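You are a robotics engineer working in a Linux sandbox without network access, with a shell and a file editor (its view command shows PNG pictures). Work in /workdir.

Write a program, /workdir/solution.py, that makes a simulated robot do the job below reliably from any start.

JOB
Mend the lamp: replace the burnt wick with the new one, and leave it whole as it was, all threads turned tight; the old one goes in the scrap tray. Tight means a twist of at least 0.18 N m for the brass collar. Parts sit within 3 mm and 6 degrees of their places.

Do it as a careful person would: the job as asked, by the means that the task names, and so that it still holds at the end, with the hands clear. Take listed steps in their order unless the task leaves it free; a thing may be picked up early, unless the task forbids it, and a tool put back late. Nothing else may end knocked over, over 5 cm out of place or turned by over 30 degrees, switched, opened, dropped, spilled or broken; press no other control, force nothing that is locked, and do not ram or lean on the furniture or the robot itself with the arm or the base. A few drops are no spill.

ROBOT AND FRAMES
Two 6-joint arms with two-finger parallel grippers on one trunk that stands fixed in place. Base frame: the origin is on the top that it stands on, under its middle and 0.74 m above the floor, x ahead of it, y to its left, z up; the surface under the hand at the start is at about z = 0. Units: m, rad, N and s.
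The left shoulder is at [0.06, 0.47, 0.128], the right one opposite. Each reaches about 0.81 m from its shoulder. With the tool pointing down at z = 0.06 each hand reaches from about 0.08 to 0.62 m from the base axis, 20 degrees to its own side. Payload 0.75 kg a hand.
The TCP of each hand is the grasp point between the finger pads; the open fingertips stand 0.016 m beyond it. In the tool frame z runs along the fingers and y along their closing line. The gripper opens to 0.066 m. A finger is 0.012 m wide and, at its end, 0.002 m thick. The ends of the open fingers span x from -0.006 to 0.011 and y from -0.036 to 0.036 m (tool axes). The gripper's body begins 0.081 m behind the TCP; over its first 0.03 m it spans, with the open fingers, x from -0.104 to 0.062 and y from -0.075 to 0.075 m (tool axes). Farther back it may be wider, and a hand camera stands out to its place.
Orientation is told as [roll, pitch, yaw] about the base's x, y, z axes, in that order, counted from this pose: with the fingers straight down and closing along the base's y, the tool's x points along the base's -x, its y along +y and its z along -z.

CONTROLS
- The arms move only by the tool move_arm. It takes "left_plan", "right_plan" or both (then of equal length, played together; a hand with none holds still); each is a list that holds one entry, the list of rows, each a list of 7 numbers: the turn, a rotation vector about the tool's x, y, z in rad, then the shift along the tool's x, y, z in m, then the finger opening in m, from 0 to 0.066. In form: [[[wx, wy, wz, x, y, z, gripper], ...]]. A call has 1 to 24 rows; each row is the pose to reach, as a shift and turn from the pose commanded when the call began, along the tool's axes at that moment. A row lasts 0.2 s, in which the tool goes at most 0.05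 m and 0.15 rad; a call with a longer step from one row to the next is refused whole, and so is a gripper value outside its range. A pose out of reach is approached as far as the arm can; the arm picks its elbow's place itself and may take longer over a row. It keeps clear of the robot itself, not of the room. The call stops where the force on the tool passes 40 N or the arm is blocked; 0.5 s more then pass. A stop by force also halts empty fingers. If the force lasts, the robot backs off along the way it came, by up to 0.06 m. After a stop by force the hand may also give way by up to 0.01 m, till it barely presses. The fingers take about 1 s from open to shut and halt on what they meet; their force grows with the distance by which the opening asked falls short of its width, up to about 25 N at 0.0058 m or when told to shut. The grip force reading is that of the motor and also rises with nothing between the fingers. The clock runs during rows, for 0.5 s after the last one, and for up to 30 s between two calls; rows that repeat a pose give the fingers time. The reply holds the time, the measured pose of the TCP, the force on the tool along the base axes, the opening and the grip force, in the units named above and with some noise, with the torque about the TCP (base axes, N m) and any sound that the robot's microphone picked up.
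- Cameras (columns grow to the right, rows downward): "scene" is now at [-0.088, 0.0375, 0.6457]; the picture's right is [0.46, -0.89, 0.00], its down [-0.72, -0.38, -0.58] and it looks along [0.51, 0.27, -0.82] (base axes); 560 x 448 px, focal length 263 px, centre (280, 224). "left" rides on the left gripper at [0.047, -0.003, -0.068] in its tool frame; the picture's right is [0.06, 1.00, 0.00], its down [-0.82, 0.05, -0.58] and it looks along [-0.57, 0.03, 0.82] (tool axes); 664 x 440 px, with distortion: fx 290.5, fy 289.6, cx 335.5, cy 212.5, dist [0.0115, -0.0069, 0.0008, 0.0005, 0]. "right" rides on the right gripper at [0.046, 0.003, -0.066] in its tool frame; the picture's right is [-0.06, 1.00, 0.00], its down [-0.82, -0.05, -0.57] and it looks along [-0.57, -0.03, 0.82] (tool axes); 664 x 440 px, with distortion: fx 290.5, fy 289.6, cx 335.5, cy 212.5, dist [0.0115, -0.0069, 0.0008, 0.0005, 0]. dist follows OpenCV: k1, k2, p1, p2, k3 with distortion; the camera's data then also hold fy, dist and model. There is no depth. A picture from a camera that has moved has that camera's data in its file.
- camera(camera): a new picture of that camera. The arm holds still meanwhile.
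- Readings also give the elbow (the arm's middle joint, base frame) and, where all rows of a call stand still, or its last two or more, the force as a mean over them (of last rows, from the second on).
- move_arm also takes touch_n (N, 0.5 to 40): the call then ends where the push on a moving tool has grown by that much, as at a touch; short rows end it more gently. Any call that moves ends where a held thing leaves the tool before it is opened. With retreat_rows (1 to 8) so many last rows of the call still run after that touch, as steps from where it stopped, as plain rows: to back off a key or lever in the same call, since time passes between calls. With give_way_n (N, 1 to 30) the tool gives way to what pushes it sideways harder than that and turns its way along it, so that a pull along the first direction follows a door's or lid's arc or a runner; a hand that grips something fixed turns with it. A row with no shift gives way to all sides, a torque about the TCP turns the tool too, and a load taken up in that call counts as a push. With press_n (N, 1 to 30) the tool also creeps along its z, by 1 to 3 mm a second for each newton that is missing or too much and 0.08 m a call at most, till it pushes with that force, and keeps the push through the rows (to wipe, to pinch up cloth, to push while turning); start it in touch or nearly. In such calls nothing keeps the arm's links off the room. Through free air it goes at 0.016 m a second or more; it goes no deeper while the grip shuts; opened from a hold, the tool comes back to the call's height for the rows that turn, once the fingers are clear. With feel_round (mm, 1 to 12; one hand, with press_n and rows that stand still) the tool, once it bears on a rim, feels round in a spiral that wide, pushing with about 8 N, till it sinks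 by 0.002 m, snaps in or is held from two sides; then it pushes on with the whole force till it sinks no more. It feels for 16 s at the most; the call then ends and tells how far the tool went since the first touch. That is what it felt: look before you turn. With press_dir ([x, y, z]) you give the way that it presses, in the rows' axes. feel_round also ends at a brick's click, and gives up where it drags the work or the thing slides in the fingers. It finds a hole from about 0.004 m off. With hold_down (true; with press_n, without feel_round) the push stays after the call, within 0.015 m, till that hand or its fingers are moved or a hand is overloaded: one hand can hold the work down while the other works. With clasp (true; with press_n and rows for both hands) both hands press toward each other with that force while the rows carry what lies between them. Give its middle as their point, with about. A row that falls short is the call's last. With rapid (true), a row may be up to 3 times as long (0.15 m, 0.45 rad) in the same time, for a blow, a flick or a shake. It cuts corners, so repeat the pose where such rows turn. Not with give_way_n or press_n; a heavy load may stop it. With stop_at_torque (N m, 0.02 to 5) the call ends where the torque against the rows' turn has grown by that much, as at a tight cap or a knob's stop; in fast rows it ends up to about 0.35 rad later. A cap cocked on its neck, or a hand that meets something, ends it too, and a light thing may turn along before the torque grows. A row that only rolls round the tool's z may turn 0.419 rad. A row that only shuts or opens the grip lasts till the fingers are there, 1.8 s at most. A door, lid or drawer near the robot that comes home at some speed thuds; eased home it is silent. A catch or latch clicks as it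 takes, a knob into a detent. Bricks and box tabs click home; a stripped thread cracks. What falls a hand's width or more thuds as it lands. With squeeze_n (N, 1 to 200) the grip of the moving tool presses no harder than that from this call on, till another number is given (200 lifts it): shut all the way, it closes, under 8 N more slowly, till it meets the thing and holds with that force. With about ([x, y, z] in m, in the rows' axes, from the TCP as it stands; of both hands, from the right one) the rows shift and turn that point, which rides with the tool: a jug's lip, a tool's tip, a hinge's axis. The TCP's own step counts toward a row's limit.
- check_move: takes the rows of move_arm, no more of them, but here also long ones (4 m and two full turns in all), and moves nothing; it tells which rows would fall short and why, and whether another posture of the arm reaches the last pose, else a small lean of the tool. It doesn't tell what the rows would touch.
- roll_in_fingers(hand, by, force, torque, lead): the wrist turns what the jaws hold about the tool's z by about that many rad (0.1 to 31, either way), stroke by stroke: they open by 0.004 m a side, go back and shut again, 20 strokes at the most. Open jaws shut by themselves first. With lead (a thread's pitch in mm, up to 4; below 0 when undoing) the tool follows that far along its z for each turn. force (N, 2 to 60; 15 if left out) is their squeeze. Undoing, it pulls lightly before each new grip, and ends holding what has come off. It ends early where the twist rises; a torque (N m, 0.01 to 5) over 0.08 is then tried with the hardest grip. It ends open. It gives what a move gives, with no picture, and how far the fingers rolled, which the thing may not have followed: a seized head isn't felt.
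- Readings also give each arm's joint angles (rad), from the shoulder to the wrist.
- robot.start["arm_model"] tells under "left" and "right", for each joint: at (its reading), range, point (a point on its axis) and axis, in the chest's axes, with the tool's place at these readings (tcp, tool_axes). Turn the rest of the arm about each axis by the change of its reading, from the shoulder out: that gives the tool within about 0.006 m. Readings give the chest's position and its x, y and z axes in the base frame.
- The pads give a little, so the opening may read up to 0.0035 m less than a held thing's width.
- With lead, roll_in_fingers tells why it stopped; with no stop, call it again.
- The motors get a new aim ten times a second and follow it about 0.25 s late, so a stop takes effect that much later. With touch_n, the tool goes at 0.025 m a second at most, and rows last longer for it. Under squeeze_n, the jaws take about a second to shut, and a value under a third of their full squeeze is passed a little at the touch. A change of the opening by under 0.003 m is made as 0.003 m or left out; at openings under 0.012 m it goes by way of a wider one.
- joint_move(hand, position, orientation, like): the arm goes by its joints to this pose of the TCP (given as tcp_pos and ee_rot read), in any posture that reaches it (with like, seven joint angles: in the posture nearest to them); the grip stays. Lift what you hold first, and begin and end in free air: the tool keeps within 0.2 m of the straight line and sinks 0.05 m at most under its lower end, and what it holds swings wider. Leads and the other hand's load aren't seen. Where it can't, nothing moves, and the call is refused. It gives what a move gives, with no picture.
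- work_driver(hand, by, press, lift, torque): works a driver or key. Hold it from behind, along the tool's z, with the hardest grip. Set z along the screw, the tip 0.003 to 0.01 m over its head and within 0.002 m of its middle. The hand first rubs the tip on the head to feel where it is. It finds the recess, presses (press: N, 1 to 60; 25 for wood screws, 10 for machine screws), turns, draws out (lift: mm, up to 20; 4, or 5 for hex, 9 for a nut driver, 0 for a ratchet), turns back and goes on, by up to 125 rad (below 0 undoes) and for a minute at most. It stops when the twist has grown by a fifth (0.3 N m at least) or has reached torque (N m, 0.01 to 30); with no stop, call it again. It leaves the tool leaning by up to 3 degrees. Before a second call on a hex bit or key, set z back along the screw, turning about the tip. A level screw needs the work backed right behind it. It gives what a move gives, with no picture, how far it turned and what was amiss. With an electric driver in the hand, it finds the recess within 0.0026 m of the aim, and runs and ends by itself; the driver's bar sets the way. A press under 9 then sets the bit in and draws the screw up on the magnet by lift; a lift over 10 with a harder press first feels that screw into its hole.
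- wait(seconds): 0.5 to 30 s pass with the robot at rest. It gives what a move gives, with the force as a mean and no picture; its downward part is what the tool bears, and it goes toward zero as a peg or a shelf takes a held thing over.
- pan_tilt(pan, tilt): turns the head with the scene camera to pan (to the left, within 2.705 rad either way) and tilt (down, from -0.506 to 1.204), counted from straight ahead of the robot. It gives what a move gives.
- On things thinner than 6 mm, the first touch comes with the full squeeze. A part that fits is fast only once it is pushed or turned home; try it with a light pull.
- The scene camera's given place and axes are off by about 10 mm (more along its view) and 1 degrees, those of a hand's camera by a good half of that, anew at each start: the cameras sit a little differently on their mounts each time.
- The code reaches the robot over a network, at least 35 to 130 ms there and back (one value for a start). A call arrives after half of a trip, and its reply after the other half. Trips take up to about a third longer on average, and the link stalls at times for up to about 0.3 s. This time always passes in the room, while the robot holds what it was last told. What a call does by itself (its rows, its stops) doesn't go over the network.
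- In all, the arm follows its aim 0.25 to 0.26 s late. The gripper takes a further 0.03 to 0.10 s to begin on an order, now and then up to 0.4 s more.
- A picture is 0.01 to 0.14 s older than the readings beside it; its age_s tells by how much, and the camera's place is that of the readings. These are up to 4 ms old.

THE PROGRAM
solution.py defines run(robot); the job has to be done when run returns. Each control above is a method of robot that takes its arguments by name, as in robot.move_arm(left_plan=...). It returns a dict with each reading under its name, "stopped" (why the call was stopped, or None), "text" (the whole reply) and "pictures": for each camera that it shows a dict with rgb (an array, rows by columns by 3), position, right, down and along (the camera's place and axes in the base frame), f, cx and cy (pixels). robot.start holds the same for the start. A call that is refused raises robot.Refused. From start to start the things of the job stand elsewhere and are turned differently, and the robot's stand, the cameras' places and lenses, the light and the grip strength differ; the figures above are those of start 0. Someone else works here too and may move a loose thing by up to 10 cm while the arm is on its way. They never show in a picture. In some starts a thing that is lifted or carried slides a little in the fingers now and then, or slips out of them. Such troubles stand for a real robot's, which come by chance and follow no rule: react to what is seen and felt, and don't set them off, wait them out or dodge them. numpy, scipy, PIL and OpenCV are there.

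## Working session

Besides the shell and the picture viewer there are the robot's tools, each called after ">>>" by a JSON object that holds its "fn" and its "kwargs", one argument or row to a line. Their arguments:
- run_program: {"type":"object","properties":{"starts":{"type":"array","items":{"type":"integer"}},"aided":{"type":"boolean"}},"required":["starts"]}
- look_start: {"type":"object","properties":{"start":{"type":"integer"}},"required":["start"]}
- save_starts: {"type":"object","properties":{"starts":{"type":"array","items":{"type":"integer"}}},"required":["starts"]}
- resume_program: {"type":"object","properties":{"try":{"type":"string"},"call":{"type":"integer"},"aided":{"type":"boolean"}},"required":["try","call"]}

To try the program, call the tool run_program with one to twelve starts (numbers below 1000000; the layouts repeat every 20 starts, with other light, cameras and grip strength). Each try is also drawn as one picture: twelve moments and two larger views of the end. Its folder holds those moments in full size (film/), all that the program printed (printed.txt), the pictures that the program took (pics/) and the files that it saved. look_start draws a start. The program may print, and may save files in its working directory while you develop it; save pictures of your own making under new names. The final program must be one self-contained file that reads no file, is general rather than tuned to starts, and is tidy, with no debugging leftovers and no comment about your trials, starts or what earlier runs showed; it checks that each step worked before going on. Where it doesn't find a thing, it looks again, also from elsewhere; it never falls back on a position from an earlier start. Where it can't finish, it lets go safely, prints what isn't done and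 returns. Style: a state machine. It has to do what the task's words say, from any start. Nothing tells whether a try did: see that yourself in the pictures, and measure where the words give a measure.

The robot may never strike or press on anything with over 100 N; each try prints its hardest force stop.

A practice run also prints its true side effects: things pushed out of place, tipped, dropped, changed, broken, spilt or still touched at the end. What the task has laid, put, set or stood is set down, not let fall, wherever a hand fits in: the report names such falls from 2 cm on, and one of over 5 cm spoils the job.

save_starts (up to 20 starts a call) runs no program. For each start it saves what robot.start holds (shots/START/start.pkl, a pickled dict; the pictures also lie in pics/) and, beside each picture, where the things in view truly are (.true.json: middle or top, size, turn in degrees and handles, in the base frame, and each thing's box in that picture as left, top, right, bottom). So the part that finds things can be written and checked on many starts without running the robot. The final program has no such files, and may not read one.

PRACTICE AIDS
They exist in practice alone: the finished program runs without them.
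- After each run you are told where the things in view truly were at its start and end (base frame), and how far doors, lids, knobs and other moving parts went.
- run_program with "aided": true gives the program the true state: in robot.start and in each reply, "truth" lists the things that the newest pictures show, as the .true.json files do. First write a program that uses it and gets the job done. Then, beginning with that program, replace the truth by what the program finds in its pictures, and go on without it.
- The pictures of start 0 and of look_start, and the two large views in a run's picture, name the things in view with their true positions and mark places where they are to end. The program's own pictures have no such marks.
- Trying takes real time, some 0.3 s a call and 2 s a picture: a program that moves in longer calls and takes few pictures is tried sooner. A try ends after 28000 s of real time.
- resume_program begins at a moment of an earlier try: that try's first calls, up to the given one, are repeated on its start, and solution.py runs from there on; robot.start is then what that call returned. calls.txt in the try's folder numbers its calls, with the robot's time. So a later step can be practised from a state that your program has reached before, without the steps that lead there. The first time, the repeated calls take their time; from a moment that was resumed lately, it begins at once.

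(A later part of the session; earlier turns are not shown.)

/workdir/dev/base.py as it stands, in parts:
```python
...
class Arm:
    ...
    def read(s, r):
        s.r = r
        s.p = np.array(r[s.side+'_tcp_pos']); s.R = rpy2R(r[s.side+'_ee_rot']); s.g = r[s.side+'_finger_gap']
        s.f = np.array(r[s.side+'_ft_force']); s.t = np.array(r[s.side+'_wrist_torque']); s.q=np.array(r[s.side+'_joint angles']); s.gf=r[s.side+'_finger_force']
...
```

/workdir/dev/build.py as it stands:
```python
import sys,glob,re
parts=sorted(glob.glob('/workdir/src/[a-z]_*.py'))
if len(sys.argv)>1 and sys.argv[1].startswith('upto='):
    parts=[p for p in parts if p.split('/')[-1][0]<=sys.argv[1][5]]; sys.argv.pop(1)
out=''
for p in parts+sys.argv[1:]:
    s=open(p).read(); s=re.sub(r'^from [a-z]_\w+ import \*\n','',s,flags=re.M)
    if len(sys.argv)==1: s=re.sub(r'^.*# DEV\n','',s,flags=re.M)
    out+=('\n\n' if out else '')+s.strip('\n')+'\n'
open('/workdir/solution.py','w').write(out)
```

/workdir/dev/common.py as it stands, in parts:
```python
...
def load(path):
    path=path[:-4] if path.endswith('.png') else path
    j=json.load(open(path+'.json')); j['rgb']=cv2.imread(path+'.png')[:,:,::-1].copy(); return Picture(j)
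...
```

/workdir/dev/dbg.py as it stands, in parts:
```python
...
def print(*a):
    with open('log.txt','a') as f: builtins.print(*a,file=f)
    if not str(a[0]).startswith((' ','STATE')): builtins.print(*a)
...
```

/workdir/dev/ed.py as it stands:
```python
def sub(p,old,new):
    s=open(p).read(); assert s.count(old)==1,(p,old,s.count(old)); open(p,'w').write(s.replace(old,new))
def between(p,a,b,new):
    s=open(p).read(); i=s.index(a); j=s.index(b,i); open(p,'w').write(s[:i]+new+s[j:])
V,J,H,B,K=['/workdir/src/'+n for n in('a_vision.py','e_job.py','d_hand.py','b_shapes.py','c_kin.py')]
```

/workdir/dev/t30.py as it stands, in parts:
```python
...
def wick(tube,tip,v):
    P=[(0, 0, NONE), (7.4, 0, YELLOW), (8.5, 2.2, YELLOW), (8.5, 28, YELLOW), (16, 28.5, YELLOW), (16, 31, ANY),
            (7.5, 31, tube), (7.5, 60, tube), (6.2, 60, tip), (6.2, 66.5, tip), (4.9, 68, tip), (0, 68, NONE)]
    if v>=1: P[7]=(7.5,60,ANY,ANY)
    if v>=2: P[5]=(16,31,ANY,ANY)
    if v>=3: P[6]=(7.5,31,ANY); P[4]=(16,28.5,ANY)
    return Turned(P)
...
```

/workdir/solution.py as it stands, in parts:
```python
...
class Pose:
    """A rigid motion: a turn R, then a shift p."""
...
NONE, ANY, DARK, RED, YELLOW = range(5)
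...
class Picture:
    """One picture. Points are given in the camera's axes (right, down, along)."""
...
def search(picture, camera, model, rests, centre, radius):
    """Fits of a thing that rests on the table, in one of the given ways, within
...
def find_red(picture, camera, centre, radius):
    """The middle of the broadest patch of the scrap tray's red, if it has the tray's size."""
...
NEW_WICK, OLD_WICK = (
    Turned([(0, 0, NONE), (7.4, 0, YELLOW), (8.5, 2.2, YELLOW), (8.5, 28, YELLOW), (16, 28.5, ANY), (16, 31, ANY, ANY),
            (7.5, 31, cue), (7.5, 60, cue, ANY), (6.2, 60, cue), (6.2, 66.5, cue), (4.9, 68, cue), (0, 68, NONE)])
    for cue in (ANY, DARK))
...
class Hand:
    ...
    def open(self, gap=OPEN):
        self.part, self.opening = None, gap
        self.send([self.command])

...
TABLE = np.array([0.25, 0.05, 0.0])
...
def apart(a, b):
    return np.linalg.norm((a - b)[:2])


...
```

```bash
cd /workdir && sed -n 890p solution.py; sed -n 60,455p src/a_vision.py
```

```text
        self.view = self.home = None             # the arm's angles and the lamp in its camera: latest and before turning
    def turned(self, R, about):
        return Pose(R @ self.R, R @ (self.p - about) + about)


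# ------------------------------------------------------------------ shapes

# What tells the inside of an outline from its outside, as weights on L*a*b*.
NONE, ANY, DARK, RED, YELLOW = range(5)
CUES = np.array([[0, 0, 0], [0, 0, 0], [-1, 0, 0], [0.2, 1.6, 0.4], [0, 0, 1.6]], np.float32)


class Turned:
    """A turned part. Its profile runs outward and up: radius and height in mm,
    the cue of an outline there, and the cue of a crease that shows on the face."""

    def __init__(self, profile, clear=False):
        rows = np.array([tuple(row) + (NONE,) * (4 - len(row)) for row in profile], float)
        self.rz, self.cue, self.crease = rows[:, :2] / 1000, rows[:, 2].astype(int), rows[:, 3].astype(int)
        self.clear = clear
        run = np.roll(self.rz, -1, 0) - self.rz
        self.normal = unit(np.c_[run[:, 1], -run[:, 0]])
        self.radius, self.height = self.rz.max(0)
        a = np.linspace(0, 2 * np.pi, 16, endpoint=False)
        self.hull = np.vstack([np.c_[r * np.cos(a), r * np.sin(a), np.full(16, z)] for r, z in self.rz])
        grid = np.zeros((int(self.height * 4000) + 3, int(self.radius * 4000) + 3), np.uint8)
        cv2.fillPoly(grid, [np.int32(np.round(self.rz * 4000)) + [0, 1]], 1)
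        self.grid = cv2.erode(grid, np.ones((3, 3), np.uint8)).astype(bool)

    def all_round(self):
        """The same part with all of its outlines, to be seen from any side."""
        cue = np.where((self.cue == NONE) & (self.rz[:, 0] > 0), ANY, self.cue)
        return Turned(np.c_[self.rz * 1000, cue, self.crease], self.clear)

    def edges(self, eye, step):
        """Rows of point, tangent, outward normal and cue for the edges that face the eye."""
        rho, bearing, h = np.hypot(eye[0], eye[1]) + 1e-9, np.arctan2(eye[1], eye[0]), eye[2]
        rows = []
        for i, (r, z) in enumerate(self.rz):
            if not (self.cue[i] or self.crease[i]):
                continue
            before, after = self.normal[i - 1], self.normal[i]
            count = max(12, int(2 * np.pi * r / step))
            a = (np.arange(count) + 0.5) * 2 * np.pi / count
            faces = [n[0] * (rho * np.cos(a) - r) + n[1] * (h - z) > 0 for n in (before, after)]
            outline = (faces[0] != faces[1]) & (before[0] * after[1] > before[1] * after[0])
            cue = np.where(outline, self.cue[i], self.crease[i] * (faces[0] & faces[1]))
            c, s, one = np.cos(a + bearing), np.sin(a + bearing), np.ones(count)
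            n = before + after
            rows.append(np.c_[r * c, r * s, z * one, -s, c, 0 * one, n[0] * c, n[0] * s, n[1] * one, cue][cue > 0])
            j = (i + 1) % len(self.rz)
            if not (self.cue[i] and self.cue[j]) or after[0] < 1e-3:
                continue
            cosine = (r + after[1] * (z - h) / after[0]) / rho
            if abs(cosine) >= 1:
                continue
            for a in bearing + np.arccos(cosine) * np.array([1, -1]):
                lift = np.array([[np.cos(a), np.sin(a), 0], [0, 0, 1]])
                start, run = self.rz[i] @ lift, (self.rz[j] - self.rz[i]) @ lift
                count = int(round(np.linalg.norm(np.cross(run, unit(eye - start))) / step))
                share = (np.arange(count) + 0.5) / max(count, 1)
                rest = np.r_[unit(run), after @ lift, self.cue[i]]
                rows.append(np.c_[start + np.outer(share, run), np.tile(rest, (count, 1))])
        return np.vstack(rows) if rows else np.zeros((0, 10))

    def hides(self, points, eye):
        """Which of the points lie behind this part, seen from the eye."""
        t = np.r_[np.arange(0.0015, 0.02, 0.00075), np.arange(0.02, 0.2, 0.0015)]
        ray = points[:, None] + unit(eye - points)[:, None] * t[:, None]
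        r = (np.hypot(ray[..., 0], ray[..., 1]) * 4000 + 0.5).astype(int)
        z = np.floor(ray[..., 2] * 4000 + 1.5).astype(int)
        near = (r < self.grid.shape[1]) & (z >= 0) & (z < self.grid.shape[0])
        near &= t < np.linalg.norm(eye - points, axis=1)[:, None]
        return (near & self.grid[z * near, r * near]).any(1)


class Stack:
    """Turned parts on one axis, each at its height. Screens only hide what lies behind them."""

    def __init__(self, *layers, screens=()):
        self.layers, self.screens = layers, tuple(screens)
        self.radius = max(part.radius for part, _ in layers)
        self.height = max(part.height + z for part, z in layers)
        self.clear = all(part.clear for part, _ in layers)

    def edges(self, eye, step):
        rows = [part.edges(eye - z * UP, step) for part, z in self.layers]
        for block, (_, z) in zip(rows, self.layers):
            block[:, 2] += z
        rows = np.vstack(rows)
        for part, z in self.screens + (() if self.clear else self.layers):
            rows = rows[~part.hides(rows[:, :3] - z * UP, eye - z * UP)]
        return rows


class Lines:
    """Straight edges, each as start, end, outward normal (mm) and cue."""

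    height, clear = 0.0, False

    def __init__(self, lines):
        self.lines = [(np.array(a) / 1000, np.array(b) / 1000, n, cue) for a, b, n, cue in lines]

    def edges(self, eye, step):
        rows = []
        for a, b, normal, cue in self.lines:
            count = max(3, int(np.linalg.norm(b - a) / step))
            share = (np.arange(count) + 0.5) / count
            rows.append(np.c_[a + np.outer(share, b - a), np.tile(np.r_[unit(b - a), normal, cue], (count, 1))])
        return np.vstack(rows)


# ---------------------------------------------------------------- pictures

class Picture:
    """One picture. Points are given in the camera's axes (right, down, along)."""

    def __init__(self, data):
        self.rgb = np.ascontiguousarray(data["rgb"], np.uint8)
        self.size = np.array(self.rgb.shape[1::-1])
        self.f = np.array([data["f"], data.get("fy", data["f"])], float)
        self.centre = np.array([data["cx"], data["cy"]], float)
        self.dist = np.array(data.get("dist", np.zeros(5)), float)
        u, _, v = np.linalg.svd(np.array([data["right"], data["down"], data["along"]], float).T)
        self.pose = Pose(u @ v, data["position"])
        lab = cv2.cvtColor(self.rgb.astype(np.float32) / 255, cv2.COLOR_RGB2Lab)
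        self.lab = cv2.GaussianBlur(lab, (0, 0), 0.7)
        self.free = np.ones(self.rgb.shape[:2], np.uint8)
        self.slot = None

    def pixels(self, points):
        depth = np.maximum(points[..., 2], 1e-3)
        x, y = points[..., 0] / depth, points[..., 1] / depth
        k1, k2, p1, p2, k3 = self.dist
        r2 = np.minimum(x * x + y * y, 3.0)
        radial = 1 + r2 * (k1 + r2 * (k2 + r2 * k3))
        return self.centre + self.f * np.stack([x * radial + 2 * p1 * x * y + p2 * (r2 + 2 * x * x),
                                                y * radial + 2 * p2 * x * y + p1 * (r2 + 2 * y * y)], -1)

    def rays(self, pixels):
        K = np.array([[self.f[0], 0, self.centre[0]], [0, self.f[1], self.centre[1]], [0, 0, 1]])
        flat = cv2.undistortPoints(np.asarray(pixels, float).reshape(-1, 1, 2), K, self.dist).reshape(-1, 2)
        return np.c_[flat, np.ones(len(flat))]

    def sample(self, pixels, image=None):
        at = pixels.astype(np.float32)
        return cv2.remap(self.lab if image is None else image, at[..., 0], at[..., 1], cv2.INTER_LINEAR,
                         borderMode=cv2.BORDER_REPLICATE)

    def frames(self, pixels):
        return ((pixels > 3) & (pixels < self.size - 4)).all(-1)

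    def shows(self, pixels):
        at = np.clip(np.round(pixels), 0, self.size - 1).astype(int)
        return self.frames(pixels) & (self.free[at[..., 1], at[..., 0]] > 0)

    def cover(self, points, margin=3):
        """Leave out what lies behind the convex hull of these points."""
        hull = cv2.convexHull(np.int32(np.clip(self.pixels(points), -3000, 3000)))
        cv2.fillConvexPoly(self.free, hull, 0)
        cv2.polylines(self.free, [hull], True, 0, 2 * margin)

    def trace(self, model, pose, spacing=3.0, masked=True):
        """The model's visible edges: points, pixels, outward normals and cues."""
        eye = pose.inv.p
        distance = max(np.linalg.norm(eye - UP * model.height / 2), 0.05)
        rows = model.edges(eye, spacing * distance / self.f[0])
        points = pose(rows[:, :3])
        at = self.pixels(points)
        along = unit(self.pixels(points + 1e-4 * rows[:, 3:6] @ pose.R.T) - at)
        normal = np.c_[along[:, 1], -along[:, 0]]
        outward = ((self.pixels(points + 1e-4 * rows[:, 6:9] @ pose.R.T) - at) * normal).sum(1)
        normal *= np.where(outward < 0, -1, 1)[:, None]
        keep = self.shows(at) if masked else self.frames(at)
        if self.slot:
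            tool, gap = self.slot
            inside = tool.inv(points)
            keep |= (np.abs(inside[:, 1]) < gap / 2) & (inside[:, 2] < 0.016) & self.frames(at)
        keep &= points[:, 2] > 0.01
        return points[keep], at[keep], normal[keep], rows[keep, 9].astype(int)

    def snap(self, at, normal, cue, reach):
        """Offset along the normal to the likeliest edge near each pixel, and its contrast."""
        t = np.arange(-2 * reach - 2, 2 * reach + 2.01, 0.5)
        line = at[:, None] + normal[:, None] * t[:, None]
        side = 1.2 * np.c_[-normal[:, 1], normal[:, 0]][:, None]
        colour = (self.sample(line - side) + self.sample(line) + self.sample(line + side)) / 3
        fall, t = colour[:, :-2] - colour[:, 2:], t[1:-1]
        contrast = np.linalg.norm(fall, axis=2)
        signed = np.einsum("ntc,nc->nt", fall, CUES[cue])
        contrast = np.where((cue == ANY)[:, None], contrast, np.clip(2 * signed, 0, contrast))
        peak = (contrast[:, 1:-1] >= contrast[:, :-2]) & (contrast[:, 1:-1] > contrast[:, 2:])
        merit = peak * np.sqrt(contrast[:, 1:-1]) * np.exp(-0.5 * (t[1:-1] / reach) ** 2)
        best, row = merit.argmax(1) + 1, np.arange(len(at))
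        a, b, c = (contrast[row, best + k] for k in (-1, 0, 1))
        found = merit.max(1) > 0
        return (t[best] + 0.25 * (a - c) / np.minimum(a - 2 * b + c, -1e-6)) * found, b * found


class Fit:
    """A model's pose in a picture. Support is the share of its edges that the picture bears out."""

    def __init__(self, pose, support=0.0, count=0, strain=0.0):
        self.pose, self.support, self.count = pose, support, count
        self.merit = support * min(1.0, count / 40) - 0.01 * strain
        self.evidence = (self.merit - 0.3) * count  # for weighing poses that show more or fewer edges


def refine(picture, model, pose, guess, pivot, shift, tilt, reaches=(3, 2, 1.5, 1, 1)):
    """Draw the model's edges onto the picture's. The guess holds it softly: its pivot to
    within shift and its turn to within tilt, each one number or one for each of its axes."""
    axes = np.kron(np.eye(2), guess.R)
    stiffness = axes / np.r_[np.ones(3) * tilt, np.ones(3) * shift] ** 2 @ axes.T

    def strayed():
        return np.r_[turn_of(pose.R @ guess.R.T), pose(pivot) - guess(pivot)]

    for reach in reaches + (None,):
        points, at, normal, cue = picture.trace(model, pose)
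        if len(at) < 12:
            return Fit(pose)
        offset, contrast = picture.snap(at, normal, cue, reach or 1)
        trust = contrast ** 2 / (contrast ** 2 + (1.5 if model.clear else 4))
        if reach is None:
            support = float(np.mean(trust * np.exp(-0.5 * (offset / 0.7) ** 2)))
            return Fit(pose, support, len(at), float(strayed() @ stiffness @ strayed()))
        slope = normal * picture.f / points[:, 2:]
        slope = np.c_[slope, -(slope * points[:, :2]).sum(1) / points[:, 2]]
        J = np.c_[np.cross(points - pose(pivot), slope), slope]
        x, away = np.zeros(6), strayed()
        for _ in range(6):
            weight = trust / (1 + ((offset - J @ x) / (0.5 * reach)) ** 2) / reach ** 2
            x = np.linalg.solve(J.T @ (J * weight[:, None]) + stiffness, J.T @ (weight * offset) - stiffness @ away)
        pose = pose.turned(turn(x[:3]), pose(pivot)).shifted(x[3:])


def edge_maps(picture, aim, focal, half):
    """Look along aim with a new focal length and rate, for every cue and each of
    16 directions, how well an edge of that kind shows at each pixel."""
    u = np.arange(-half, half + 1) / focal
    rays = np.stack(np.broadcast_arrays(u[None, :], u[:, None], 1.0), -1)
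    at = picture.pixels(rays @ aim.T)
    smooth = cv2.GaussianBlur(picture.lab, (0, 0), max(0.3, 0.55 * picture.f[0] / focal))
    colour = picture.sample(at, smooth)
    gx, gy = (cv2.Sobel(colour, cv2.CV_32F, k, 1 - k) / 8 for k in (1, 0))
    total = (gx * gx + gy * gy).sum(2) + 4
    shown = picture.shows(at)
    maps = np.zeros((len(CUES), 16) + total.shape, np.float32)
    for k in range(16):
        fall = -(np.float32(np.cos(k * np.pi / 8)) * gx + np.float32(np.sin(k * np.pi / 8)) * gy)
        energy = (fall * fall).sum(2)
        rating = np.clip(4 * energy / (total - 3.99) - 3, 0, 1) * energy / total
        for cue in range(1, len(CUES)):
            sign = 1 if cue == ANY else np.clip(2 * (fall @ CUES[cue]) / np.sqrt(energy + 1e-6), 0, 1)
            maps[cue, k] = np.where(shown, rating * sign, 0.25)
        maps[:, k] = [0.5 * (m + cv2.dilate(m, np.ones((3, 3), np.uint8))) for m in maps[:, k]]
    return maps


def template(points, normal, cue, aim, most):
    """Some of the traced edge points, with their directions in the maps that look along aim."""
    pick = np.linspace(0, len(points) - 1, min(len(points), most)).astype(int)
    flat = points[pick] @ aim
    along = np.c_[-normal[pick, 1], normal[pick, 0], np.zeros(len(pick))] @ aim
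    along = along[:, :2] - flat[:, :2] / flat[:, 2:] * along[:, 2:]
    return points[pick], np.round(np.arctan2(-along[:, 0], along[:, 1]) * 8 / np.pi).astype(int) % 16, cue[pick]


def locate(picture, model, guess, shift, tilt):
    """Find a turned model near a guess of its pose. Along and about its own axes, the
    guess may be off by about shift (m) and tilt (rad)."""
    shift, tilt, pivot = np.ones(3) * shift, np.ones(3) * tilt, UP * model.height / 2
    middle = guess(pivot)
    distance = np.linalg.norm(middle)
    points, _, normal, cue = picture.trace(model, guess, 2.0)
    if len(points) < 12:
        return Fit(guess)
    aim = swing(UP, middle)
    spreads = np.linalg.norm(aim.T @ guess.R * shift, axis=1)
    flat = points @ aim
    span = np.abs(flat[:, :2] / flat[:, 2:]).max()
    focal = min(picture.f[0] * 0.8, 45 / span)
    window = int(np.clip(2.5 * spreads[:2].max() / distance * focal, 3, 60))
    half = int(1.5 * span * focal) + window + 6
    maps = np.lib.stride_tricks.sliding_window_view(edge_maps(picture, aim, focal, half), (2 * window + 1,) * 2, (2, 3))
    points, heading, cue = template(points, normal, cue, aim, 140)
    arms = points - middle

    def steps(extent, per_pixel):
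        count = min(int(extent / per_pixel / 1.5 + 0.5), 6)
        return np.linspace(-extent, extent, 2 * count + 1) if count else [0.0]

    lever = np.percentile(np.abs(arms @ aim[:, 2]), 90) + 1e-3
    u = np.arange(-window, window + 1) / focal
    rays = np.stack(np.broadcast_arrays(u[None, :], u[:, None], 1.0), -1) @ aim.T
    trials = []
    for depth in steps(2.5 * spreads[2], distance / focal / span):
        penalty = (((rays * (distance + depth) - middle) @ guess.R / np.maximum(shift, 0.0015)) ** 2).sum(2)
        for a, b in product(*(steps(2 * extent, distance / focal / lever) for extent in tilt[:2])):
            lean = turn(guess.R @ [a, b, 0])
            seen = arms @ lean.T @ aim + UP * (distance + depth)
            at = np.round(seen[:, :2] / np.maximum(seen[:, 2:], 0.01) * focal).astype(int)
            at = np.clip(at + half - window, 0, 2 * (half - window))
            score = maps[cue, heading, at[:, 1], at[:, 0]].mean(0)
            score -= 0.004 * (penalty + (a / tilt[0]) ** 2 + (b / tilt[1]) ** 2)
            best = np.unravel_index(score.argmax(), score.shape)
            trials.append((score[best], lean, depth, rays[best]))
    trials.sort(key=lambda trial: -trial[0])
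    starts, fits = [], []
    for _, lean, depth, ray in trials[:60]:
        pose = guess.turned(lean, middle).shifted(aim[:, 2] * depth).turned(swing(middle, ray), np.zeros(3))
        marks = picture.pixels(pose(np.array([[0, 0, 0], [0, 0, model.height], [model.radius, 0, pivot[2]]])))
        if len(starts) < 4 and all(np.abs(marks - other).max() > 3 for other in starts):
            starts.append(marks)
            fits.append(refine(picture, model, pose, guess, pivot, shift, tilt))
    fits.append(refine(picture, model, guess, guess, pivot, shift, tilt))
    best = max(fits, key=lambda fit: fit.merit).pose
    for lean in 0.03 * np.array([[1, 0, 0], [-1, 0, 0], [0, 1, 0], [0, -1, 0]]):
        pose = best.turned(turn(best.R @ lean), best(pivot))
        fits.append(refine(picture, model, pose, guess, pivot, shift, tilt, (2, 1.5, 1, 1)))
    return max(fits, key=lambda fit: fit.merit)


def search(picture, camera, model, rests, centre, radius):
    """Fits of a thing that rests on the table, in one of the given ways, within
    radius of centre. The best comes first."""
    view, size = camera.inv, max(model.height, 2 * model.radius)
    distance = np.linalg.norm(view(centre))
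    focal = min(picture.f[0], 50 * distance / size)
    aim = swing(UP, view(centre))
    half = int(min(focal * (1.3 * radius + size) / distance, 1.1 * focal))
    maps = edge_maps(picture, aim, focal, half)
    cell = 0.14 * distance
    u = np.arange(-cell / 2, cell / 2, 1.2 * distance / focal)
    shifts = np.stack(np.meshgrid(u, u, [0]), -1).reshape(-1, 3) @ view.R.T
    u = cell * np.arange(-int(radius / cell + 0.5), int(radius / cell + 0.5) + 1)
    trials = []
    for offset in np.stack(np.meshgrid(u, u, [0]), -1).reshape(-1, 3):
        if np.linalg.norm(offset) > radius + cell / 2:
            continue
        for rest in rests:
            pose = view @ rest.shifted(centre * [1, 1, 0] + offset)
            points, _, normal, cue = picture.trace(model, pose, 2.0, masked=False)
            if len(points) < 12:
                continue
            points, heading, cue = template(points, normal, cue, aim, 60)
            seen = (points + shifts[:, None]) @ aim
            at = np.clip(np.round(seen[..., :2] / np.maximum(seen[..., 2:], 0.01) * focal) + half, 0, 2 * half)
            score = maps[cue, heading, at[..., 1].astype(int), at[..., 0].astype(int)].mean(1)
            trials.append((score.max(), pose.shifted(shifts[score.argmax()])))
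    trials.sort(key=lambda trial: -trial[0])
    pivot, starts = UP * model.height / 2, []
    for _, pose in trials[:80]:
        if len(starts) < 8 and all(np.linalg.norm(pose(pivot) - other(pivot)) > size / 3
                                   or angle(pose.axis, other.axis) > 1 for other in starts):
            starts.append(pose)
    fits = [refine(picture, model, pose, pose, pivot, 0.02 * distance, 0.06, (2, 1.5, 1, 1)) for pose in starts]
    return sorted(fits, key=lambda fit: -fit.merit)


def plan_view(picture, camera, centre, radius, height):
    """The picture laid onto a level plane in 3 mm cells: their places, colours and whether they show."""
    u = np.arange(-radius, radius, 0.003)
    places = np.stack(np.broadcast_arrays(centre[0] + u[:, None], centre[1] + u[None, :], height), -1)
    seen = camera.inv(places)
    at = picture.pixels(seen)
    return places, picture.sample(at), picture.shows(at) & (seen[..., 2] > 0.3 * np.linalg.norm(seen, axis=2))


def find_red(picture, camera, centre, radius):
    """The middle of the broadest patch of the scrap tray's red, if it has the tray's size."""
    places, colour, shown = plan_view(picture, camera, centre, radius, 0.015)
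    light, a, b = colour.transpose(2, 0, 1)
    red = (shown & (a > 4 + 0.45 * light) & (a > 0.9 * b)).astype(np.uint8)
    red = cv2.morphologyEx(red, cv2.MORPH_CLOSE, np.ones((5, 5), np.uint8))
    red = cv2.morphologyEx(red, cv2.MORPH_OPEN, np.ones((3, 3), np.uint8))
    count, labels = cv2.connectedComponents(red)
    best = (0, None)
    for patch in (places[labels == label][:, :2] for label in range(1, count)):
        middle, size, _ = cv2.minAreaRect(np.float32(patch * 1000))
        if 90 < min(size) < 135 and 125 < max(size) < 180 and len(patch) > best[0]:
            best = (len(patch), np.r_[middle, 0] / 1000)
    return best[1]


def find_specks(picture, camera, centre, radius):
    """The places of the small patches that stand out from the bare table."""
    places, colour, shown = plan_view(picture, camera, centre, radius, 0.015)
    colour = (colour - np.median(colour[shown], 0)) * [0.5, 1, 1]
    ground = cv2.medianBlur(np.uint8(np.clip(128 + 4 * colour, 0, 255)), 51) / 4 - 32
    contrast, specks = shown * np.linalg.norm(cv2.blur(colour - ground, (2, 2)), axis=2), []
    for least in (3.5, 5, 8):
        odd = cv2.morphologyEx((contrast > least).astype(np.uint8), cv2.MORPH_CLOSE, np.ones((3, 3), np.uint8))
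        count, labels = cv2.connectedComponents(cv2.morphologyEx(odd, cv2.MORPH_OPEN, np.ones((4, 4), np.uint8)))
        specks += [places[patch].mean(0) for patch in (labels == label for label in range(1, count))
                   if 30 < patch.sum() < 1200 and np.linalg.norm(ground[patch].mean(0)) < 7]
    return specks
```

```bash
cd /workdir/dev && cat > /tmp/e.py <<'EOF'
from ed import *
s=open(V).read()
open(V,'w').write('''"""Replace an oil lamp's burnt wick.

Chimney, cone and collar are taken off and stood on the table, the burnt wick is set in the
scrap tray, and the lamp is built up again round the new wick. The parts are found by fitting
their outlines to pictures; the same fits correct the arms' readings. Mender holds the states.
"""

'''+s)
sub(J,"# the arm's angles and the lamp in its camera: latest and before turning","# the arm's angles and the lamp as seen: lately and before turning")
EOF
PYTHONPATH=. python3 /tmp/e.py && cd .. && python3 dev/build.py && awk 'length>120{print FILENAME": "FNR": "length}' solution.py; python3 -c "import solution" && cp solution.py cand_035.py && md5sum solution.py && rm -rf __pycache__
```

```text
e4f4d01b05b78aa95c0a64a45691d8de  solution.py
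```

>>> {"fn": "run_program", "kwargs": {
  "starts": [63,64,65,66,67,68,69,70,71,72,73,74]
}}

```text
start 63: the program ran to its end; ended at 495 s after 398 calls; force stops 0; side effects: none; picture: runs/035_start63/film.png
truly, at the start (base frame, m): new wick middle [0.325, -0.057, 0.034], turned -55.0 degrees; flame cone middle [0.295, 0.15, 0.124], turned -90.0 degrees; glass chimney middle [0.295, 0.15, 0.174], turned -90.0 degrees; brass collar middle [0.295, 0.15, 0.105], turned -90.0 degrees; burnt wick middle [0.295, 0.15, 0.106], turned -90.0 degrees; lamp scrap top [0.255, 0.46, 0.004], turned -90.0 degrees; oil lamp base middle [0.295, 0.15, 0.05], turned -90.0 degrees; leaflet middle [0.504, 0.262, 0.133], turned -94.0 degrees; scrap tray middle [0.255, 0.46, 0.011], turned -90.0 degrees; wick holder middle [0.235, -0.15, 0.017], turned -90.0 degrees
truly, at the end (base frame, m): flame cone middle [0.295, 0.15, 0.124], turned -93.0 degrees; glass chimney middle [0.295, 0.15, 0.174], turned -92.0 degrees; brass collar middle [0.296, 0.15, 0.105], turned 20.0 degrees; burnt wick middle [0.254, 0.457, 0.038], turned -39.0 degrees; lamp scrap top [0.255, 0.46, 0.004], turned -90.0 degrees; scrap tray middle [0.255, 0.46, 0.011], turned -90.0 degrees; leaflet middle [0.504, 0.262, 0.133], turned -94.0 degrees; oil lamp base middle [0.296, 0.15, 0.05], turned -86.0 degrees; wick holder middle [0.235, -0.15, 0.017], turned -90.0 degrees
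The lamp is whole again with its new wick, and the burnt one is in the scrap tray.

start 64: the program ran to its end; ended at 493 s after 409 calls; force stops 0; side effects: none; picture: runs/035_start64/film.png
truly, at the start (base frame, m): new wick middle [0.049, -0.126, 0.034], turned 144.0 degrees; flame cone middle [0.295, 0.05, 0.124], turned -90.0 degrees; glass chimney middle [0.295, 0.05, 0.174], turned -90.0 degrees; brass collar middle [0.295, 0.05, 0.105], turned -90.0 degrees; burnt wick middle [0.295, 0.05, 0.106], turned -90.0 degrees; lamp scrap top [0.255, 0.36, 0.004], turned -90.0 degrees; oil lamp base middle [0.295, 0.05, 0.05], turned -90.0 degrees; scrap tray middle [0.255, 0.36, 0.011], turned -90.0 degrees; leaflet middle [0.583, 0.171, 0.133], turned -88.0 degrees; wick holder middle [0.235, -0.25, 0.017], turned -90.0 degrees
truly, at the end (base frame, m): flame cone middle [0.296, 0.051, 0.124], turned -89.0 degrees; glass chimney middle [0.296, 0.051, 0.174], turned -90.0 degrees; brass collar middle [0.296, 0.05, 0.105], turned -12.0 degrees; burnt wick middle [0.253, 0.363, 0.038], turned -57.0 degrees; lamp scrap top [0.255, 0.36, 0.004], turned -90.0 degrees; scrap tray middle [0.255, 0.36, 0.011], turned -90.0 degrees; wick holder middle [0.235, -0.25, 0.017], turned -90.0 degrees; oil lamp base middle [0.296, 0.05, 0.05], turned -91.0 degrees; leaflet middle [0.583, 0.171, 0.133], turned -88.0 degrees
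The lamp is whole again with its new wick, and the burnt one is in the scrap tray.

start 65: the program ran to its end; ended at 558 s after 449 calls; force stops 0; side effects: none; picture: runs/035_start65/film.png
truly, at the start (base frame, m): new wick middle [0.14, -0.133, 0.034], turned -9.0 degrees; flame cone middle [0.295, 0.1, 0.124], turned -90.0 degrees; glass chimney middle [0.295, 0.1, 0.174], turned -90.0 degrees; brass collar middle [0.295, 0.1, 0.105], turned -90.0 degrees; lamp scrap top [0.255, 0.41, 0.004], turned -90.0 degrees; scrap tray middle [0.255, 0.41, 0.011], turned -90.0 degrees; leaflet middle [0.517, 0.161, 0.133], turned -98.0 degrees; wick holder middle [0.235, -0.2, 0.017], turned -90.0 degrees; oil lamp base middle [0.295, 0.1, 0.05], turned -90.0 degrees
truly, at the end (base frame, m): flame cone middle [0.296, 0.101, 0.124], turned -90.0 degrees; glass chimney middle [0.296, 0.101, 0.174], turned -90.0 degrees; brass collar middle [0.296, 0.101, 0.105], turned -12.0 degrees; burnt wick middle [0.253, 0.413, 0.038], turned -48.0 degrees; lamp scrap top [0.255, 0.41, 0.004], turned -90.0 degrees; scrap tray middle [0.255, 0.41, 0.011], turned -90.0 degrees; wick holder middle [0.235, -0.2, 0.017], turned -90.0 degrees; oil lamp base middle [0.296, 0.101, 0.05], turned -91.0 degrees; leaflet middle [0.517, 0.161, 0.133], turned -98.0 degrees
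The lamp is whole again with its new wick, and the burnt one is in the scrap tray.

start 66: the program ran to its end; ended at 488 s after 410 calls; force stops 0; side effects: none; picture: runs/035_start66/film.png
truly, at the start (base frame, m): new wick middle [0.108, -0.109, 0.034], turned 54.0 degrees; flame cone middle [0.295, 0.05, 0.124], turned -90.0 degrees; glass chimney middle [0.295, 0.05, 0.174], turned -90.0 degrees; brass collar middle [0.295, 0.05, 0.105], turned -90.0 degrees; burnt wick middle [0.295, 0.05, 0.106], turned -90.0 degrees; lamp scrap top [0.255, 0.36, 0.004], turned -90.0 degrees; leaflet middle [0.492, 0.179, 0.133], turned -87.0 degrees; oil lamp base middle [0.295, 0.05, 0.05], turned -90.0 degrees; scrap tray middle [0.255, 0.36, 0.011], turned -90.0 degrees; wick holder middle [0.235, -0.25, 0.017], turned -90.0 degrees
truly, at the end (base frame, m): flame cone middle [0.296, 0.051, 0.124], turned -89.0 degrees; glass chimney middle [0.296, 0.051, 0.174], turned -89.0 degrees; brass collar middle [0.296, 0.051, 0.105], turned -10.0 degrees; burnt wick middle [0.252, 0.363, 0.038], turned -55.0 degrees; lamp scrap top [0.255, 0.36, 0.004], turned -90.0 degrees; scrap tray middle [0.255, 0.36, 0.011], turned -90.0 degrees; wick holder middle [0.235, -0.25, 0.017], turned -90.0 degrees; leaflet middle [0.492, 0.179, 0.133], turned -87.0 degrees; oil lamp base middle [0.296, 0.051, 0.05], turned -87.0 degrees
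The lamp is whole again with its new wick, and the burnt one is in the scrap tray.

start 67: the program ran to its end; ended at 464 s after 371 calls; force stops 0; side effects: none; picture: runs/035_start67/film.png
truly, at the start (base frame, m): new wick middle [0.263, 0.016, 0.034], turned -14.0 degrees; flame cone middle [0.295, 0.15, 0.124], turned -90.0 degrees; glass chimney middle [0.295, 0.15, 0.174], turned -90.0 degrees; brass collar middle [0.295, 0.15, 0.105], turned -90.0 degrees; burnt wick middle [0.295, 0.15, 0.106], turned -90.0 degrees; lamp scrap top [0.255, 0.46, 0.004], turned -90.0 degrees; scrap tray middle [0.255, 0.46, 0.011], turned -90.0 degrees; oil lamp base middle [0.295, 0.15, 0.05], turned -90.0 degrees; leaflet middle [0.598, 0.167, 0.133], turned -91.0 degrees; wick holder middle [0.235, -0.15, 0.017], turned -90.0 degrees
truly, at the end (base frame, m): flame cone middle [0.296, 0.15, 0.124], turned -92.0 degrees; glass chimney middle [0.295, 0.151, 0.174], turned -90.0 degrees; brass collar middle [0.295, 0.151, 0.105], turned -3.0 degrees; burnt wick middle [0.255, 0.461, 0.038], turned -39.0 degrees; lamp scrap top [0.255, 0.46, 0.004], turned -90.0 degrees; scrap tray middle [0.255, 0.46, 0.011], turned -90.0 degrees; oil lamp base middle [0.295, 0.151, 0.05], turned -90.0 degrees; wick holder middle [0.235, -0.15, 0.017], turned -90.0 degrees
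The lamp is whole again with its new wick, and the burnt one is in the scrap tray.

start 68: the program ran to its end; ended at 480 s after 410 calls; force stops 0; side effects: none; picture: runs/035_start68/film.png
truly, at the start (base frame, m): new wick middle [0.237, -0.131, 0.034], turned 116.0 degrees; flame cone middle [0.295, 0.05, 0.124], turned -90.0 degrees; glass chimney middle [0.295, 0.05, 0.174], turned -90.0 degrees; brass collar middle [0.295, 0.05, 0.105], turned -90.0 degrees; lamp scrap top [0.255, 0.36, 0.004], turned -90.0 degrees; scrap tray middle [0.255, 0.36, 0.011], turned -90.0 degrees; leaflet middle [0.554, 0.176, 0.133], turned -85.0 degrees; oil lamp base middle [0.295, 0.05, 0.05], turned -90.0 degrees; wick holder middle [0.235, -0.25, 0.017], turned -90.0 degrees
truly, at the end (base frame, m): new wick middle [0.296, 0.049, 0.106], turned 135.0 degrees; flame cone middle [0.295, 0.05, 0.124], turned -99.0 degrees; glass chimney middle [0.295, 0.049, 0.174], turned -90.0 degrees; brass collar middle [0.295, 0.049, 0.105], turned -15.0 degrees; burnt wick middle [0.253, 0.36, 0.038], turned -59.0 degrees; lamp scrap top [0.255, 0.36, 0.004], turned -90.0 degrees; scrap tray middle [0.255, 0.36, 0.011], turned -90.0 degrees; wick holder middle [0.235, -0.25, 0.017], turned -90.0 degrees; oil lamp base middle [0.295, 0.049, 0.05], turned -94.0 degrees; leaflet middle [0.554, 0.176, 0.133], turned -85.0 degrees
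The lamp is whole again with its new wick, and the burnt one is in the scrap tray.

start 69: the program ran to its end; ended at 216 s after 167 calls; force stops 0; side effects: none; picture: runs/035_start69/film.png
truly, at the start (base frame, m): new wick middle [0.338, -0.013, 0.034], turned 135.0 degrees; flame cone middle [0.295, 0.15, 0.124], turned -90.0 degrees; glass chimney middle [0.295, 0.15, 0.174], turned -90.0 degrees; brass collar middle [0.295, 0.15, 0.105], turned -90.0 degrees; lamp scrap top [0.255, 0.46, 0.004], turned -90.0 degrees; scrap tray middle [0.255, 0.46, 0.011], turned -90.0 degrees; oil lamp base middle [0.295, 0.15, 0.05], turned -90.0 degrees; leaflet middle [0.53, 0.154, 0.133], turned -94.0 degrees
truly, at the end (base frame, m): new wick middle [0.338, -0.013, 0.034], turned 135.0 degrees; flame cone middle [0.119, 0.19, 0.018], turned -114.0 degrees; glass chimney middle [0.3, 0.29, 0.068], turned -73.0 degrees; brass collar middle [0.139, 0.091, 0.014], turned -155.0 degrees; burnt wick middle [0.219, 0.031, 0.034], turned -106.0 degrees; lamp scrap top [0.255, 0.46, 0.004], turned -90.0 degrees; scrap tray middle [0.255, 0.46, 0.011], turned -90.0 degrees; oil lamp base middle [0.295, 0.15, 0.05], turned -89.0 degrees
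Trouble: the scrap tray is not where it was
Trouble: the scrap tray is not where it was
Trouble: the scrap tray is not where it was
Trouble: the scrap tray is not where it was
Trouble: the scrap tray is not where it was
Not done: the burnt wick is not in the scrap tray; the new wick has not been fitted; the brass collar has not been fitted; the flame cone has not been fitted; the glass chimney has not been fitted; the collar has not been tightened

start 70: the program ran to its end; ended at 505 s after 436 calls; force stops 0; side effects: none; picture: runs/035_start70/film.png
truly, at the start (base frame, m): new wick middle [0.263, -0.082, 0.034], turned -28.0 degrees; flame cone middle [0.295, 0.1, 0.124], turned -90.0 degrees; glass chimney middle [0.295, 0.1, 0.174], turned -90.0 degrees; brass collar middle [0.295, 0.1, 0.105], turned -90.0 degrees; lamp scrap top [0.255, 0.41, 0.004], turned -90.0 degrees; scrap tray middle [0.255, 0.41, 0.011], turned -90.0 degrees; leaflet middle [0.583, 0.224, 0.133], turned -97.0 degrees; oil lamp base middle [0.295, 0.1, 0.05], turned -90.0 degrees; wick holder middle [0.235, -0.2, 0.017], turned -90.0 degrees
truly, at the end (base frame, m): flame cone middle [0.295, 0.1, 0.124], turned -89.0 degrees; glass chimney middle [0.295, 0.099, 0.174], turned -93.0 degrees; brass collar middle [0.295, 0.099, 0.105], turned 3.0 degrees; burnt wick middle [0.256, 0.411, 0.038], turned -47.0 degrees; lamp scrap top [0.255, 0.41, 0.004], turned -90.0 degrees; scrap tray middle [0.255, 0.41, 0.011], turned -90.0 degrees; wick holder middle [0.235, -0.2, 0.017], turned -90.0 degrees; oil lamp base middle [0.295, 0.099, 0.05], turned -93.0 degrees; leaflet middle [0.583, 0.224, 0.133], turned -97.0 degrees
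Trouble: the burnt wick is not seen in the lamp
The lamp is whole again with its new wick, and the burnt one is in the scrap tray.

start 71: the program ran to its end; ended at 562 s after 450 calls; force stops 0; side effects: none; picture: runs/035_start71/film.png
truly, at the start (base frame, m): new wick middle [0.087, -0.101, 0.034], turned -23.0 degrees; flame cone middle [0.295, 0.15, 0.124], turned -90.0 degrees; glass chimney middle [0.295, 0.15, 0.174], turned -90.0 degrees; brass collar middle [0.295, 0.15, 0.105], turned -90.0 degrees; burnt wick middle [0.295, 0.15, 0.106], turned -90.0 degrees; lamp scrap top [0.255, 0.46, 0.004], turned -90.0 degrees; oil lamp base middle [0.295, 0.15, 0.05], turned -90.0 degrees; leaflet middle [0.507, 0.194, 0.133], turned -93.0 degrees; scrap tray middle [0.255, 0.46, 0.011], turned -90.0 degrees; wick holder middle [0.235, -0.15, 0.017], turned -90.0 degrees
truly, at the end (base frame, m): flame cone middle [0.295, 0.152, 0.124], turned -90.0 degrees; glass chimney middle [0.295, 0.151, 0.174], turned -90.0 degrees; brass collar middle [0.295, 0.151, 0.105], turned -2.0 degrees; burnt wick middle [0.256, 0.458, 0.038], turned -47.0 degrees; lamp scrap top [0.255, 0.46, 0.004], turned -90.0 degrees; scrap tray middle [0.255, 0.46, 0.011], turned -90.0 degrees; oil lamp base middle [0.295, 0.151, 0.05], turned -87.0 degrees; wick holder middle [0.235, -0.15, 0.017], turned -90.0 degrees; leaflet middle [0.507, 0.194, 0.133], turned -93.0 degrees
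The lamp is whole again with its new wick, and the burnt one is in the scrap tray.

start 72: the program ran to its end; ended at 435 s after 383 calls; force stops 0; side effects: none; picture: runs/035_start72/film.png
truly, at the start (base frame, m): new wick middle [0.272, -0.01, 0.034], turned -175.0 degrees; flame cone middle [0.295, 0.15, 0.124], turned -90.0 degrees; glass chimney middle [0.295, 0.15, 0.174], turned -90.0 degrees; brass collar middle [0.295, 0.15, 0.105], turned -90.0 degrees; burnt wick middle [0.295, 0.15, 0.106], turned -90.0 degrees; lamp scrap top [0.255, 0.46, 0.004], turned -90.0 degrees; scrap tray middle [0.255, 0.46, 0.011], turned -90.0 degrees; oil lamp base middle [0.295, 0.15, 0.05], turned -90.0 degrees; leaflet middle [0.553, 0.175, 0.133], turned -93.0 degrees; wick holder middle [0.235, -0.15, 0.017], turned -90.0 degrees
truly, at the end (base frame, m): flame cone middle [0.295, 0.15, 0.124], turned -90.0 degrees; glass chimney middle [0.295, 0.149, 0.174], turned -90.0 degrees; brass collar middle [0.295, 0.149, 0.105], turned 12.0 degrees; burnt wick middle [0.261, 0.46, 0.038], turned -42.0 degrees; lamp scrap top [0.255, 0.46, 0.004], turned -90.0 degrees; scrap tray middle [0.255, 0.46, 0.011], turned -90.0 degrees; oil lamp base middle [0.295, 0.149, 0.05], turned -90.0 degrees; wick holder middle [0.235, -0.15, 0.017], turned -90.0 degrees
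The lamp is whole again with its new wick, and the burnt one is in the scrap tray.

start 73: the program ran to its end; ended at 505 s after 422 calls; force stops 0; side effects: none; picture: runs/035_start73/film.png
truly, at the start (base frame, m): new wick middle [0.226, -0.041, 0.034], turned -169.0 degrees; flame cone middle [0.295, 0.15, 0.124], turned -90.0 degrees; glass chimney middle [0.295, 0.15, 0.174], turned -90.0 degrees; brass collar middle [0.295, 0.15, 0.105], turned -90.0 degrees; lamp scrap top [0.255, 0.46, 0.004], turned -90.0 degrees; scrap tray middle [0.255, 0.46, 0.011], turned -90.0 degrees; leaflet middle [0.555, 0.176, 0.133], turned -84.0 degrees; oil lamp base middle [0.295, 0.15, 0.05], turned -90.0 degrees; wick holder middle [0.235, -0.15, 0.017], turned -90.0 degrees
truly, at the end (base frame, m): flame cone middle [0.293, 0.15, 0.124], turned -93.0 degrees; glass chimney middle [0.293, 0.149, 0.174], turned -91.0 degrees; brass collar middle [0.294, 0.149, 0.105], turned -3.0 degrees; burnt wick middle [0.253, 0.458, 0.038], turned -43.0 degrees; lamp scrap top [0.255, 0.46, 0.004], turned -90.0 degrees; scrap tray middle [0.255, 0.46, 0.011], turned -90.0 degrees; oil lamp base middle [0.294, 0.149, 0.05], turned -92.0 degrees; wick holder middle [0.235, -0.15, 0.017], turned -90.0 degrees
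The lamp is whole again with its new wick, and the burnt one is in the scrap tray.

start 74: the program ran to its end; ended at 503 s after 420 calls; force stops 0; side effects: none; picture: runs/035_start74/film.png
truly, at the start (base frame, m): new wick middle [0.326, -0.093, 0.034], turned 10.0 degrees; flame cone middle [0.295, 0.15, 0.124], turned -90.0 degrees; glass chimney middle [0.295, 0.15, 0.174], turned -90.0 degrees; brass collar middle [0.295, 0.15, 0.105], turned -90.0 degrees; burnt wick middle [0.295, 0.15, 0.106], turned -90.0 degrees; lamp scrap top [0.255, 0.46, 0.004], turned -90.0 degrees; scrap tray middle [0.255, 0.46, 0.011], turned -90.0 degrees; oil lamp base middle [0.295, 0.15, 0.05], turned -90.0 degrees; wick holder middle [0.235, -0.15, 0.017], turned -90.0 degrees
truly, at the end (base frame, m): flame cone middle [0.295, 0.151, 0.124], turned -92.0 degrees; glass chimney middle [0.295, 0.15, 0.174], turned -93.0 degrees; brass collar middle [0.296, 0.15, 0.105], turned -21.0 degrees; burnt wick middle [0.254, 0.461, 0.038], turned -39.0 degrees; lamp scrap top [0.255, 0.46, 0.004], turned -90.0 degrees; scrap tray middle [0.255, 0.46, 0.011], turned -90.0 degrees; oil lamp base middle [0.296, 0.15, 0.05], turned -92.0 degrees; wick holder middle [0.235, -0.15, 0.017], turned -90.0 degrees
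The lamp is whole again with its new wick, and the burnt one is in the scrap tray.
```

```bash
cd /workdir && ls runs/035_start69/pics | tail -32 | tr '\n' ' '; ls runs/035_start69; sed -n 128,150p runs/035_start69/calls.txt
```

```text
152_left.json 152_left.png 154_left.json 154_left.png 156_left.json 156_left.png 162_left.json 162_left.png 165_left.json 165_left.png 166_scene.json 166_scene.png 167_left.json 167_left.png 168_scene.json 168_scene.png 169_left.json 169_left.png 170_scene.json 170_scene.png 171_left.json 171_left.png 172_scene.json 172_scene.png 173_left.json 173_left.png 174_left.json 174_left.png 177_left.json 177_left.png 189_left.json 189_left.png calls.txt
film
film.png
pics
printed.txt
solution.py
128 172.1 s move_arm
129 172.1 s camera
130 174.6 s move_arm
131 174.7 s camera
132 176.3 s move_arm
133 177.5 s move_arm
134 179.3 s move_arm
135 180.7 s move_arm
136 180.7 s camera
137 185.0 s move_arm
138 185.8 s move_arm
139 185.9 s camera
140 186.3 s camera
141 186.4 s camera
142 187.5 s camera
143 187.6 s camera
144 187.9 s camera
145 188.1 s camera
146 188.4 s camera
147 188.5 s camera
148 189.1 s camera
149 193.7 s move_arm
150 195.7 s move_arm
```

```bash
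cd /workdir && python3 - <<'EOF'
import cv2,numpy as np
a=cv2.imread('runs/035_start69/pics/165_left.png'); b=cv2.imread('runs/035_start69/pics/166_scene.png')
b=cv2.resize(b,(550,440)); cv2.imwrite('pics/m.png',np.hstack([a,b]))
EOF
```

```text
(no output)
```

View /workdir/pics/m.png

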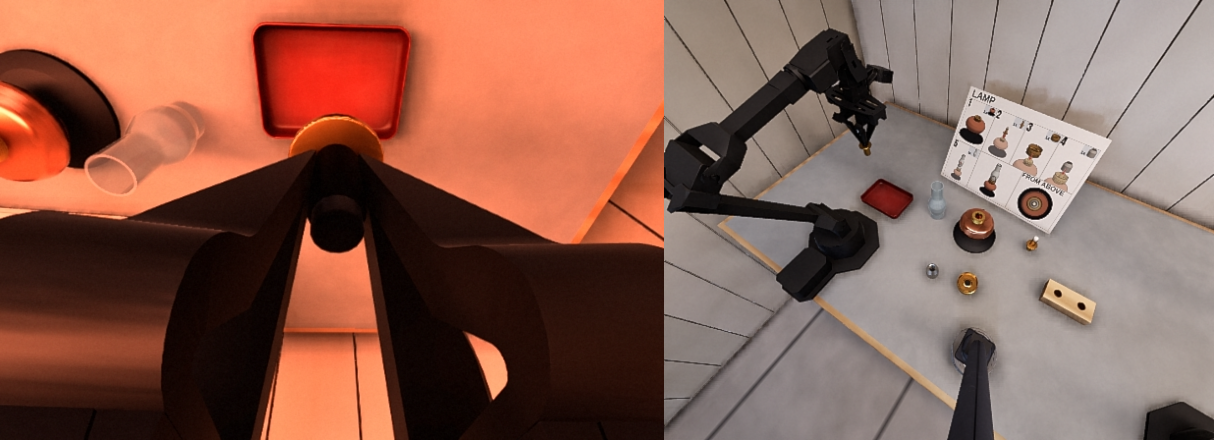

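```bash
cd /workdir/dev && cat > t52.py <<'EOF'
import sys,re,glob,json,pickle,os
exec(open('/workdir/solution.py').read())
def pic_json(path):
    d=json.load(open(path[:-4]+'.json')); d['rgb']=cv2.imread(path)[...,::-1].copy(); return d
def cases():
    out=[]
    for d in sorted(glob.glob('/workdir/runs/0[23]*_start*')):
        if not os.path.exists(d+'/log.txt'): continue
        L=open(d+'/log.txt').read().split('\n'); n=None; tray=None
        for l in L:
            m=re.search(r'TRAY\((\d+), (\d+)\)',l)
            if m: tray=np.array([int(m.group(1)),int(m.group(2)),0])/1000
            m=re.match(r'\s+\[(\d+)\]',l)
            if m: n=int(m.group(1))
            m=re.match(r'\s+RED \[(.*)\]',l)
            if m and n and os.path.exists(f'{d}/v{n:03d}.pkl') and tray is not None:
                r=pickle.load(open(f'{d}/v{n:03d}.pkl','rb'))
                data=dict(rgb=r['rgb'],f=r['f'][0],fy=r['f'][1],cx=r['centre'][0],cy=r['centre'][1],dist=r['dist'],right=[1,0,0],down=[0,1,0],along=[0,0,1],position=[0,0,0])
                free=np.unpackbits(r['free'])[:r['rgb'].shape[0]*r['rgb'].shape[1]].reshape(r['rgb'].shape[:2]).copy()
                cover=Pose(*r['fits'][-1][2])(OLD_WICK.hull)
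                out.append(('hand',d[-11:],data,free,cover,Pose(*r['cam']),np.r_[np.array(m.group(1).split(),float)/1000],0.22))
    for d in sorted(glob.glob('/workdir/runs/03[0-9]_start*')):
        p=sorted(glob.glob(d+'/pics/*_scene.png'))
        if not p or d.split('/')[-1][:3] in('032','033'): continue
        data=pic_json(p[0]); out.append(('scene',d[-11:],data,None,None,None,None,0.4))
    data=pic_json('/workdir/runs/035_start69/pics/165_left.png')
    out.append(('hand69','69',data,None,None,None,np.array([0.255,0.46,0]),0.22))
    return out
def build(case,gain=(1,1,1)):
    kind,name,data,free,cover,cam,ref,radius=case
    data=dict(data); data['rgb']=np.uint8(np.clip(data['rgb']*np.array(gain),0,255)); pic=Picture(data)
    if free is not None: pic.free=free.copy(); pic.cover(cover)
    return pic,cam or pic.pose,(TABLE+[0,0.2,0] if ref is None else ref+[0.015,0.01,0]),radius
C=cases()
if __name__=='__main__':
    for gain in [(1,1,1),(1.35,0.85,0.6),(0.7,1,1.3),(0.75,1.2,0.75),(1.25,0.75,1.2),(0.45,0.45,0.45),(1.7,1.7,1.7),(1.8,1.2,0.9)]:
        res={}
        for c in C:
            r=find_red(*build(c,gain)); ref=c[6]
            if ref is None: ref=min((np.array([0.255,y,0]) for y in(0.36,0.41,0.46)),key=lambda p:apart(p,r) if r is not None else 0)
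            res.setdefault(c[0],[]).append(np.nan if r is None else apart(r,ref)*1000)
        print(gain,{k:f'{len(v)} miss {int(np.isnan(v).sum())} max {np.nanmax(v+[0]):.0f}' for k,v in res.items()},flush=True)
EOF
python3 t52.py; python3 - <<'EOF'
import json,glob
for x in json.load(open(glob.glob('/workdir/shots/*/pics/*scene.true.json')[0])) if glob.glob('/workdir/shots/*/pics/*scene.true.json') else []:
    if 'tray' in str(x)[:60]: print(x)
EOF
```

```text
(1, 1, 1) {'hand': '49 miss 0 max 6', 'scene': '48 miss 0 max 31', 'hand69': '1 miss 1 max 0'}
(1.35, 0.85, 0.6) {'hand': '49 miss 3 max 8', 'scene': '48 miss 0 max 321', 'hand69': '1 miss 1 max 0'}
(0.7, 1, 1.3) {'hand': '49 miss 0 max 8', 'scene': '48 miss 0 max 31', 'hand69': '1 miss 0 max 5'}
(0.75, 1.2, 0.75) {'hand': '49 miss 44 max 9', 'scene': '48 miss 0 max 32', 'hand69': '1 miss 0 max 5'}
(1.25, 0.75, 1.2) {'hand': '49 miss 49 max 0', 'scene': '48 miss 48 max 0', 'hand69': '1 miss 1 max 0'}
(0.45, 0.45, 0.45) {'hand': '49 miss 0 max 6', 'scene': '48 miss 0 max 32', 'hand69': '1 miss 1 max 0'}
(1.7, 1.7, 1.7) {'hand': '49 miss 0 max 6', 'scene': '48 miss 0 max 32', 'hand69': '1 miss 1 max 0'}
(1.8, 1.2, 0.9) {'hand': '49 miss 0 max 5', 'scene': '48 miss 0 max 194', 'hand69': '1 miss 1 max 0'}
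```

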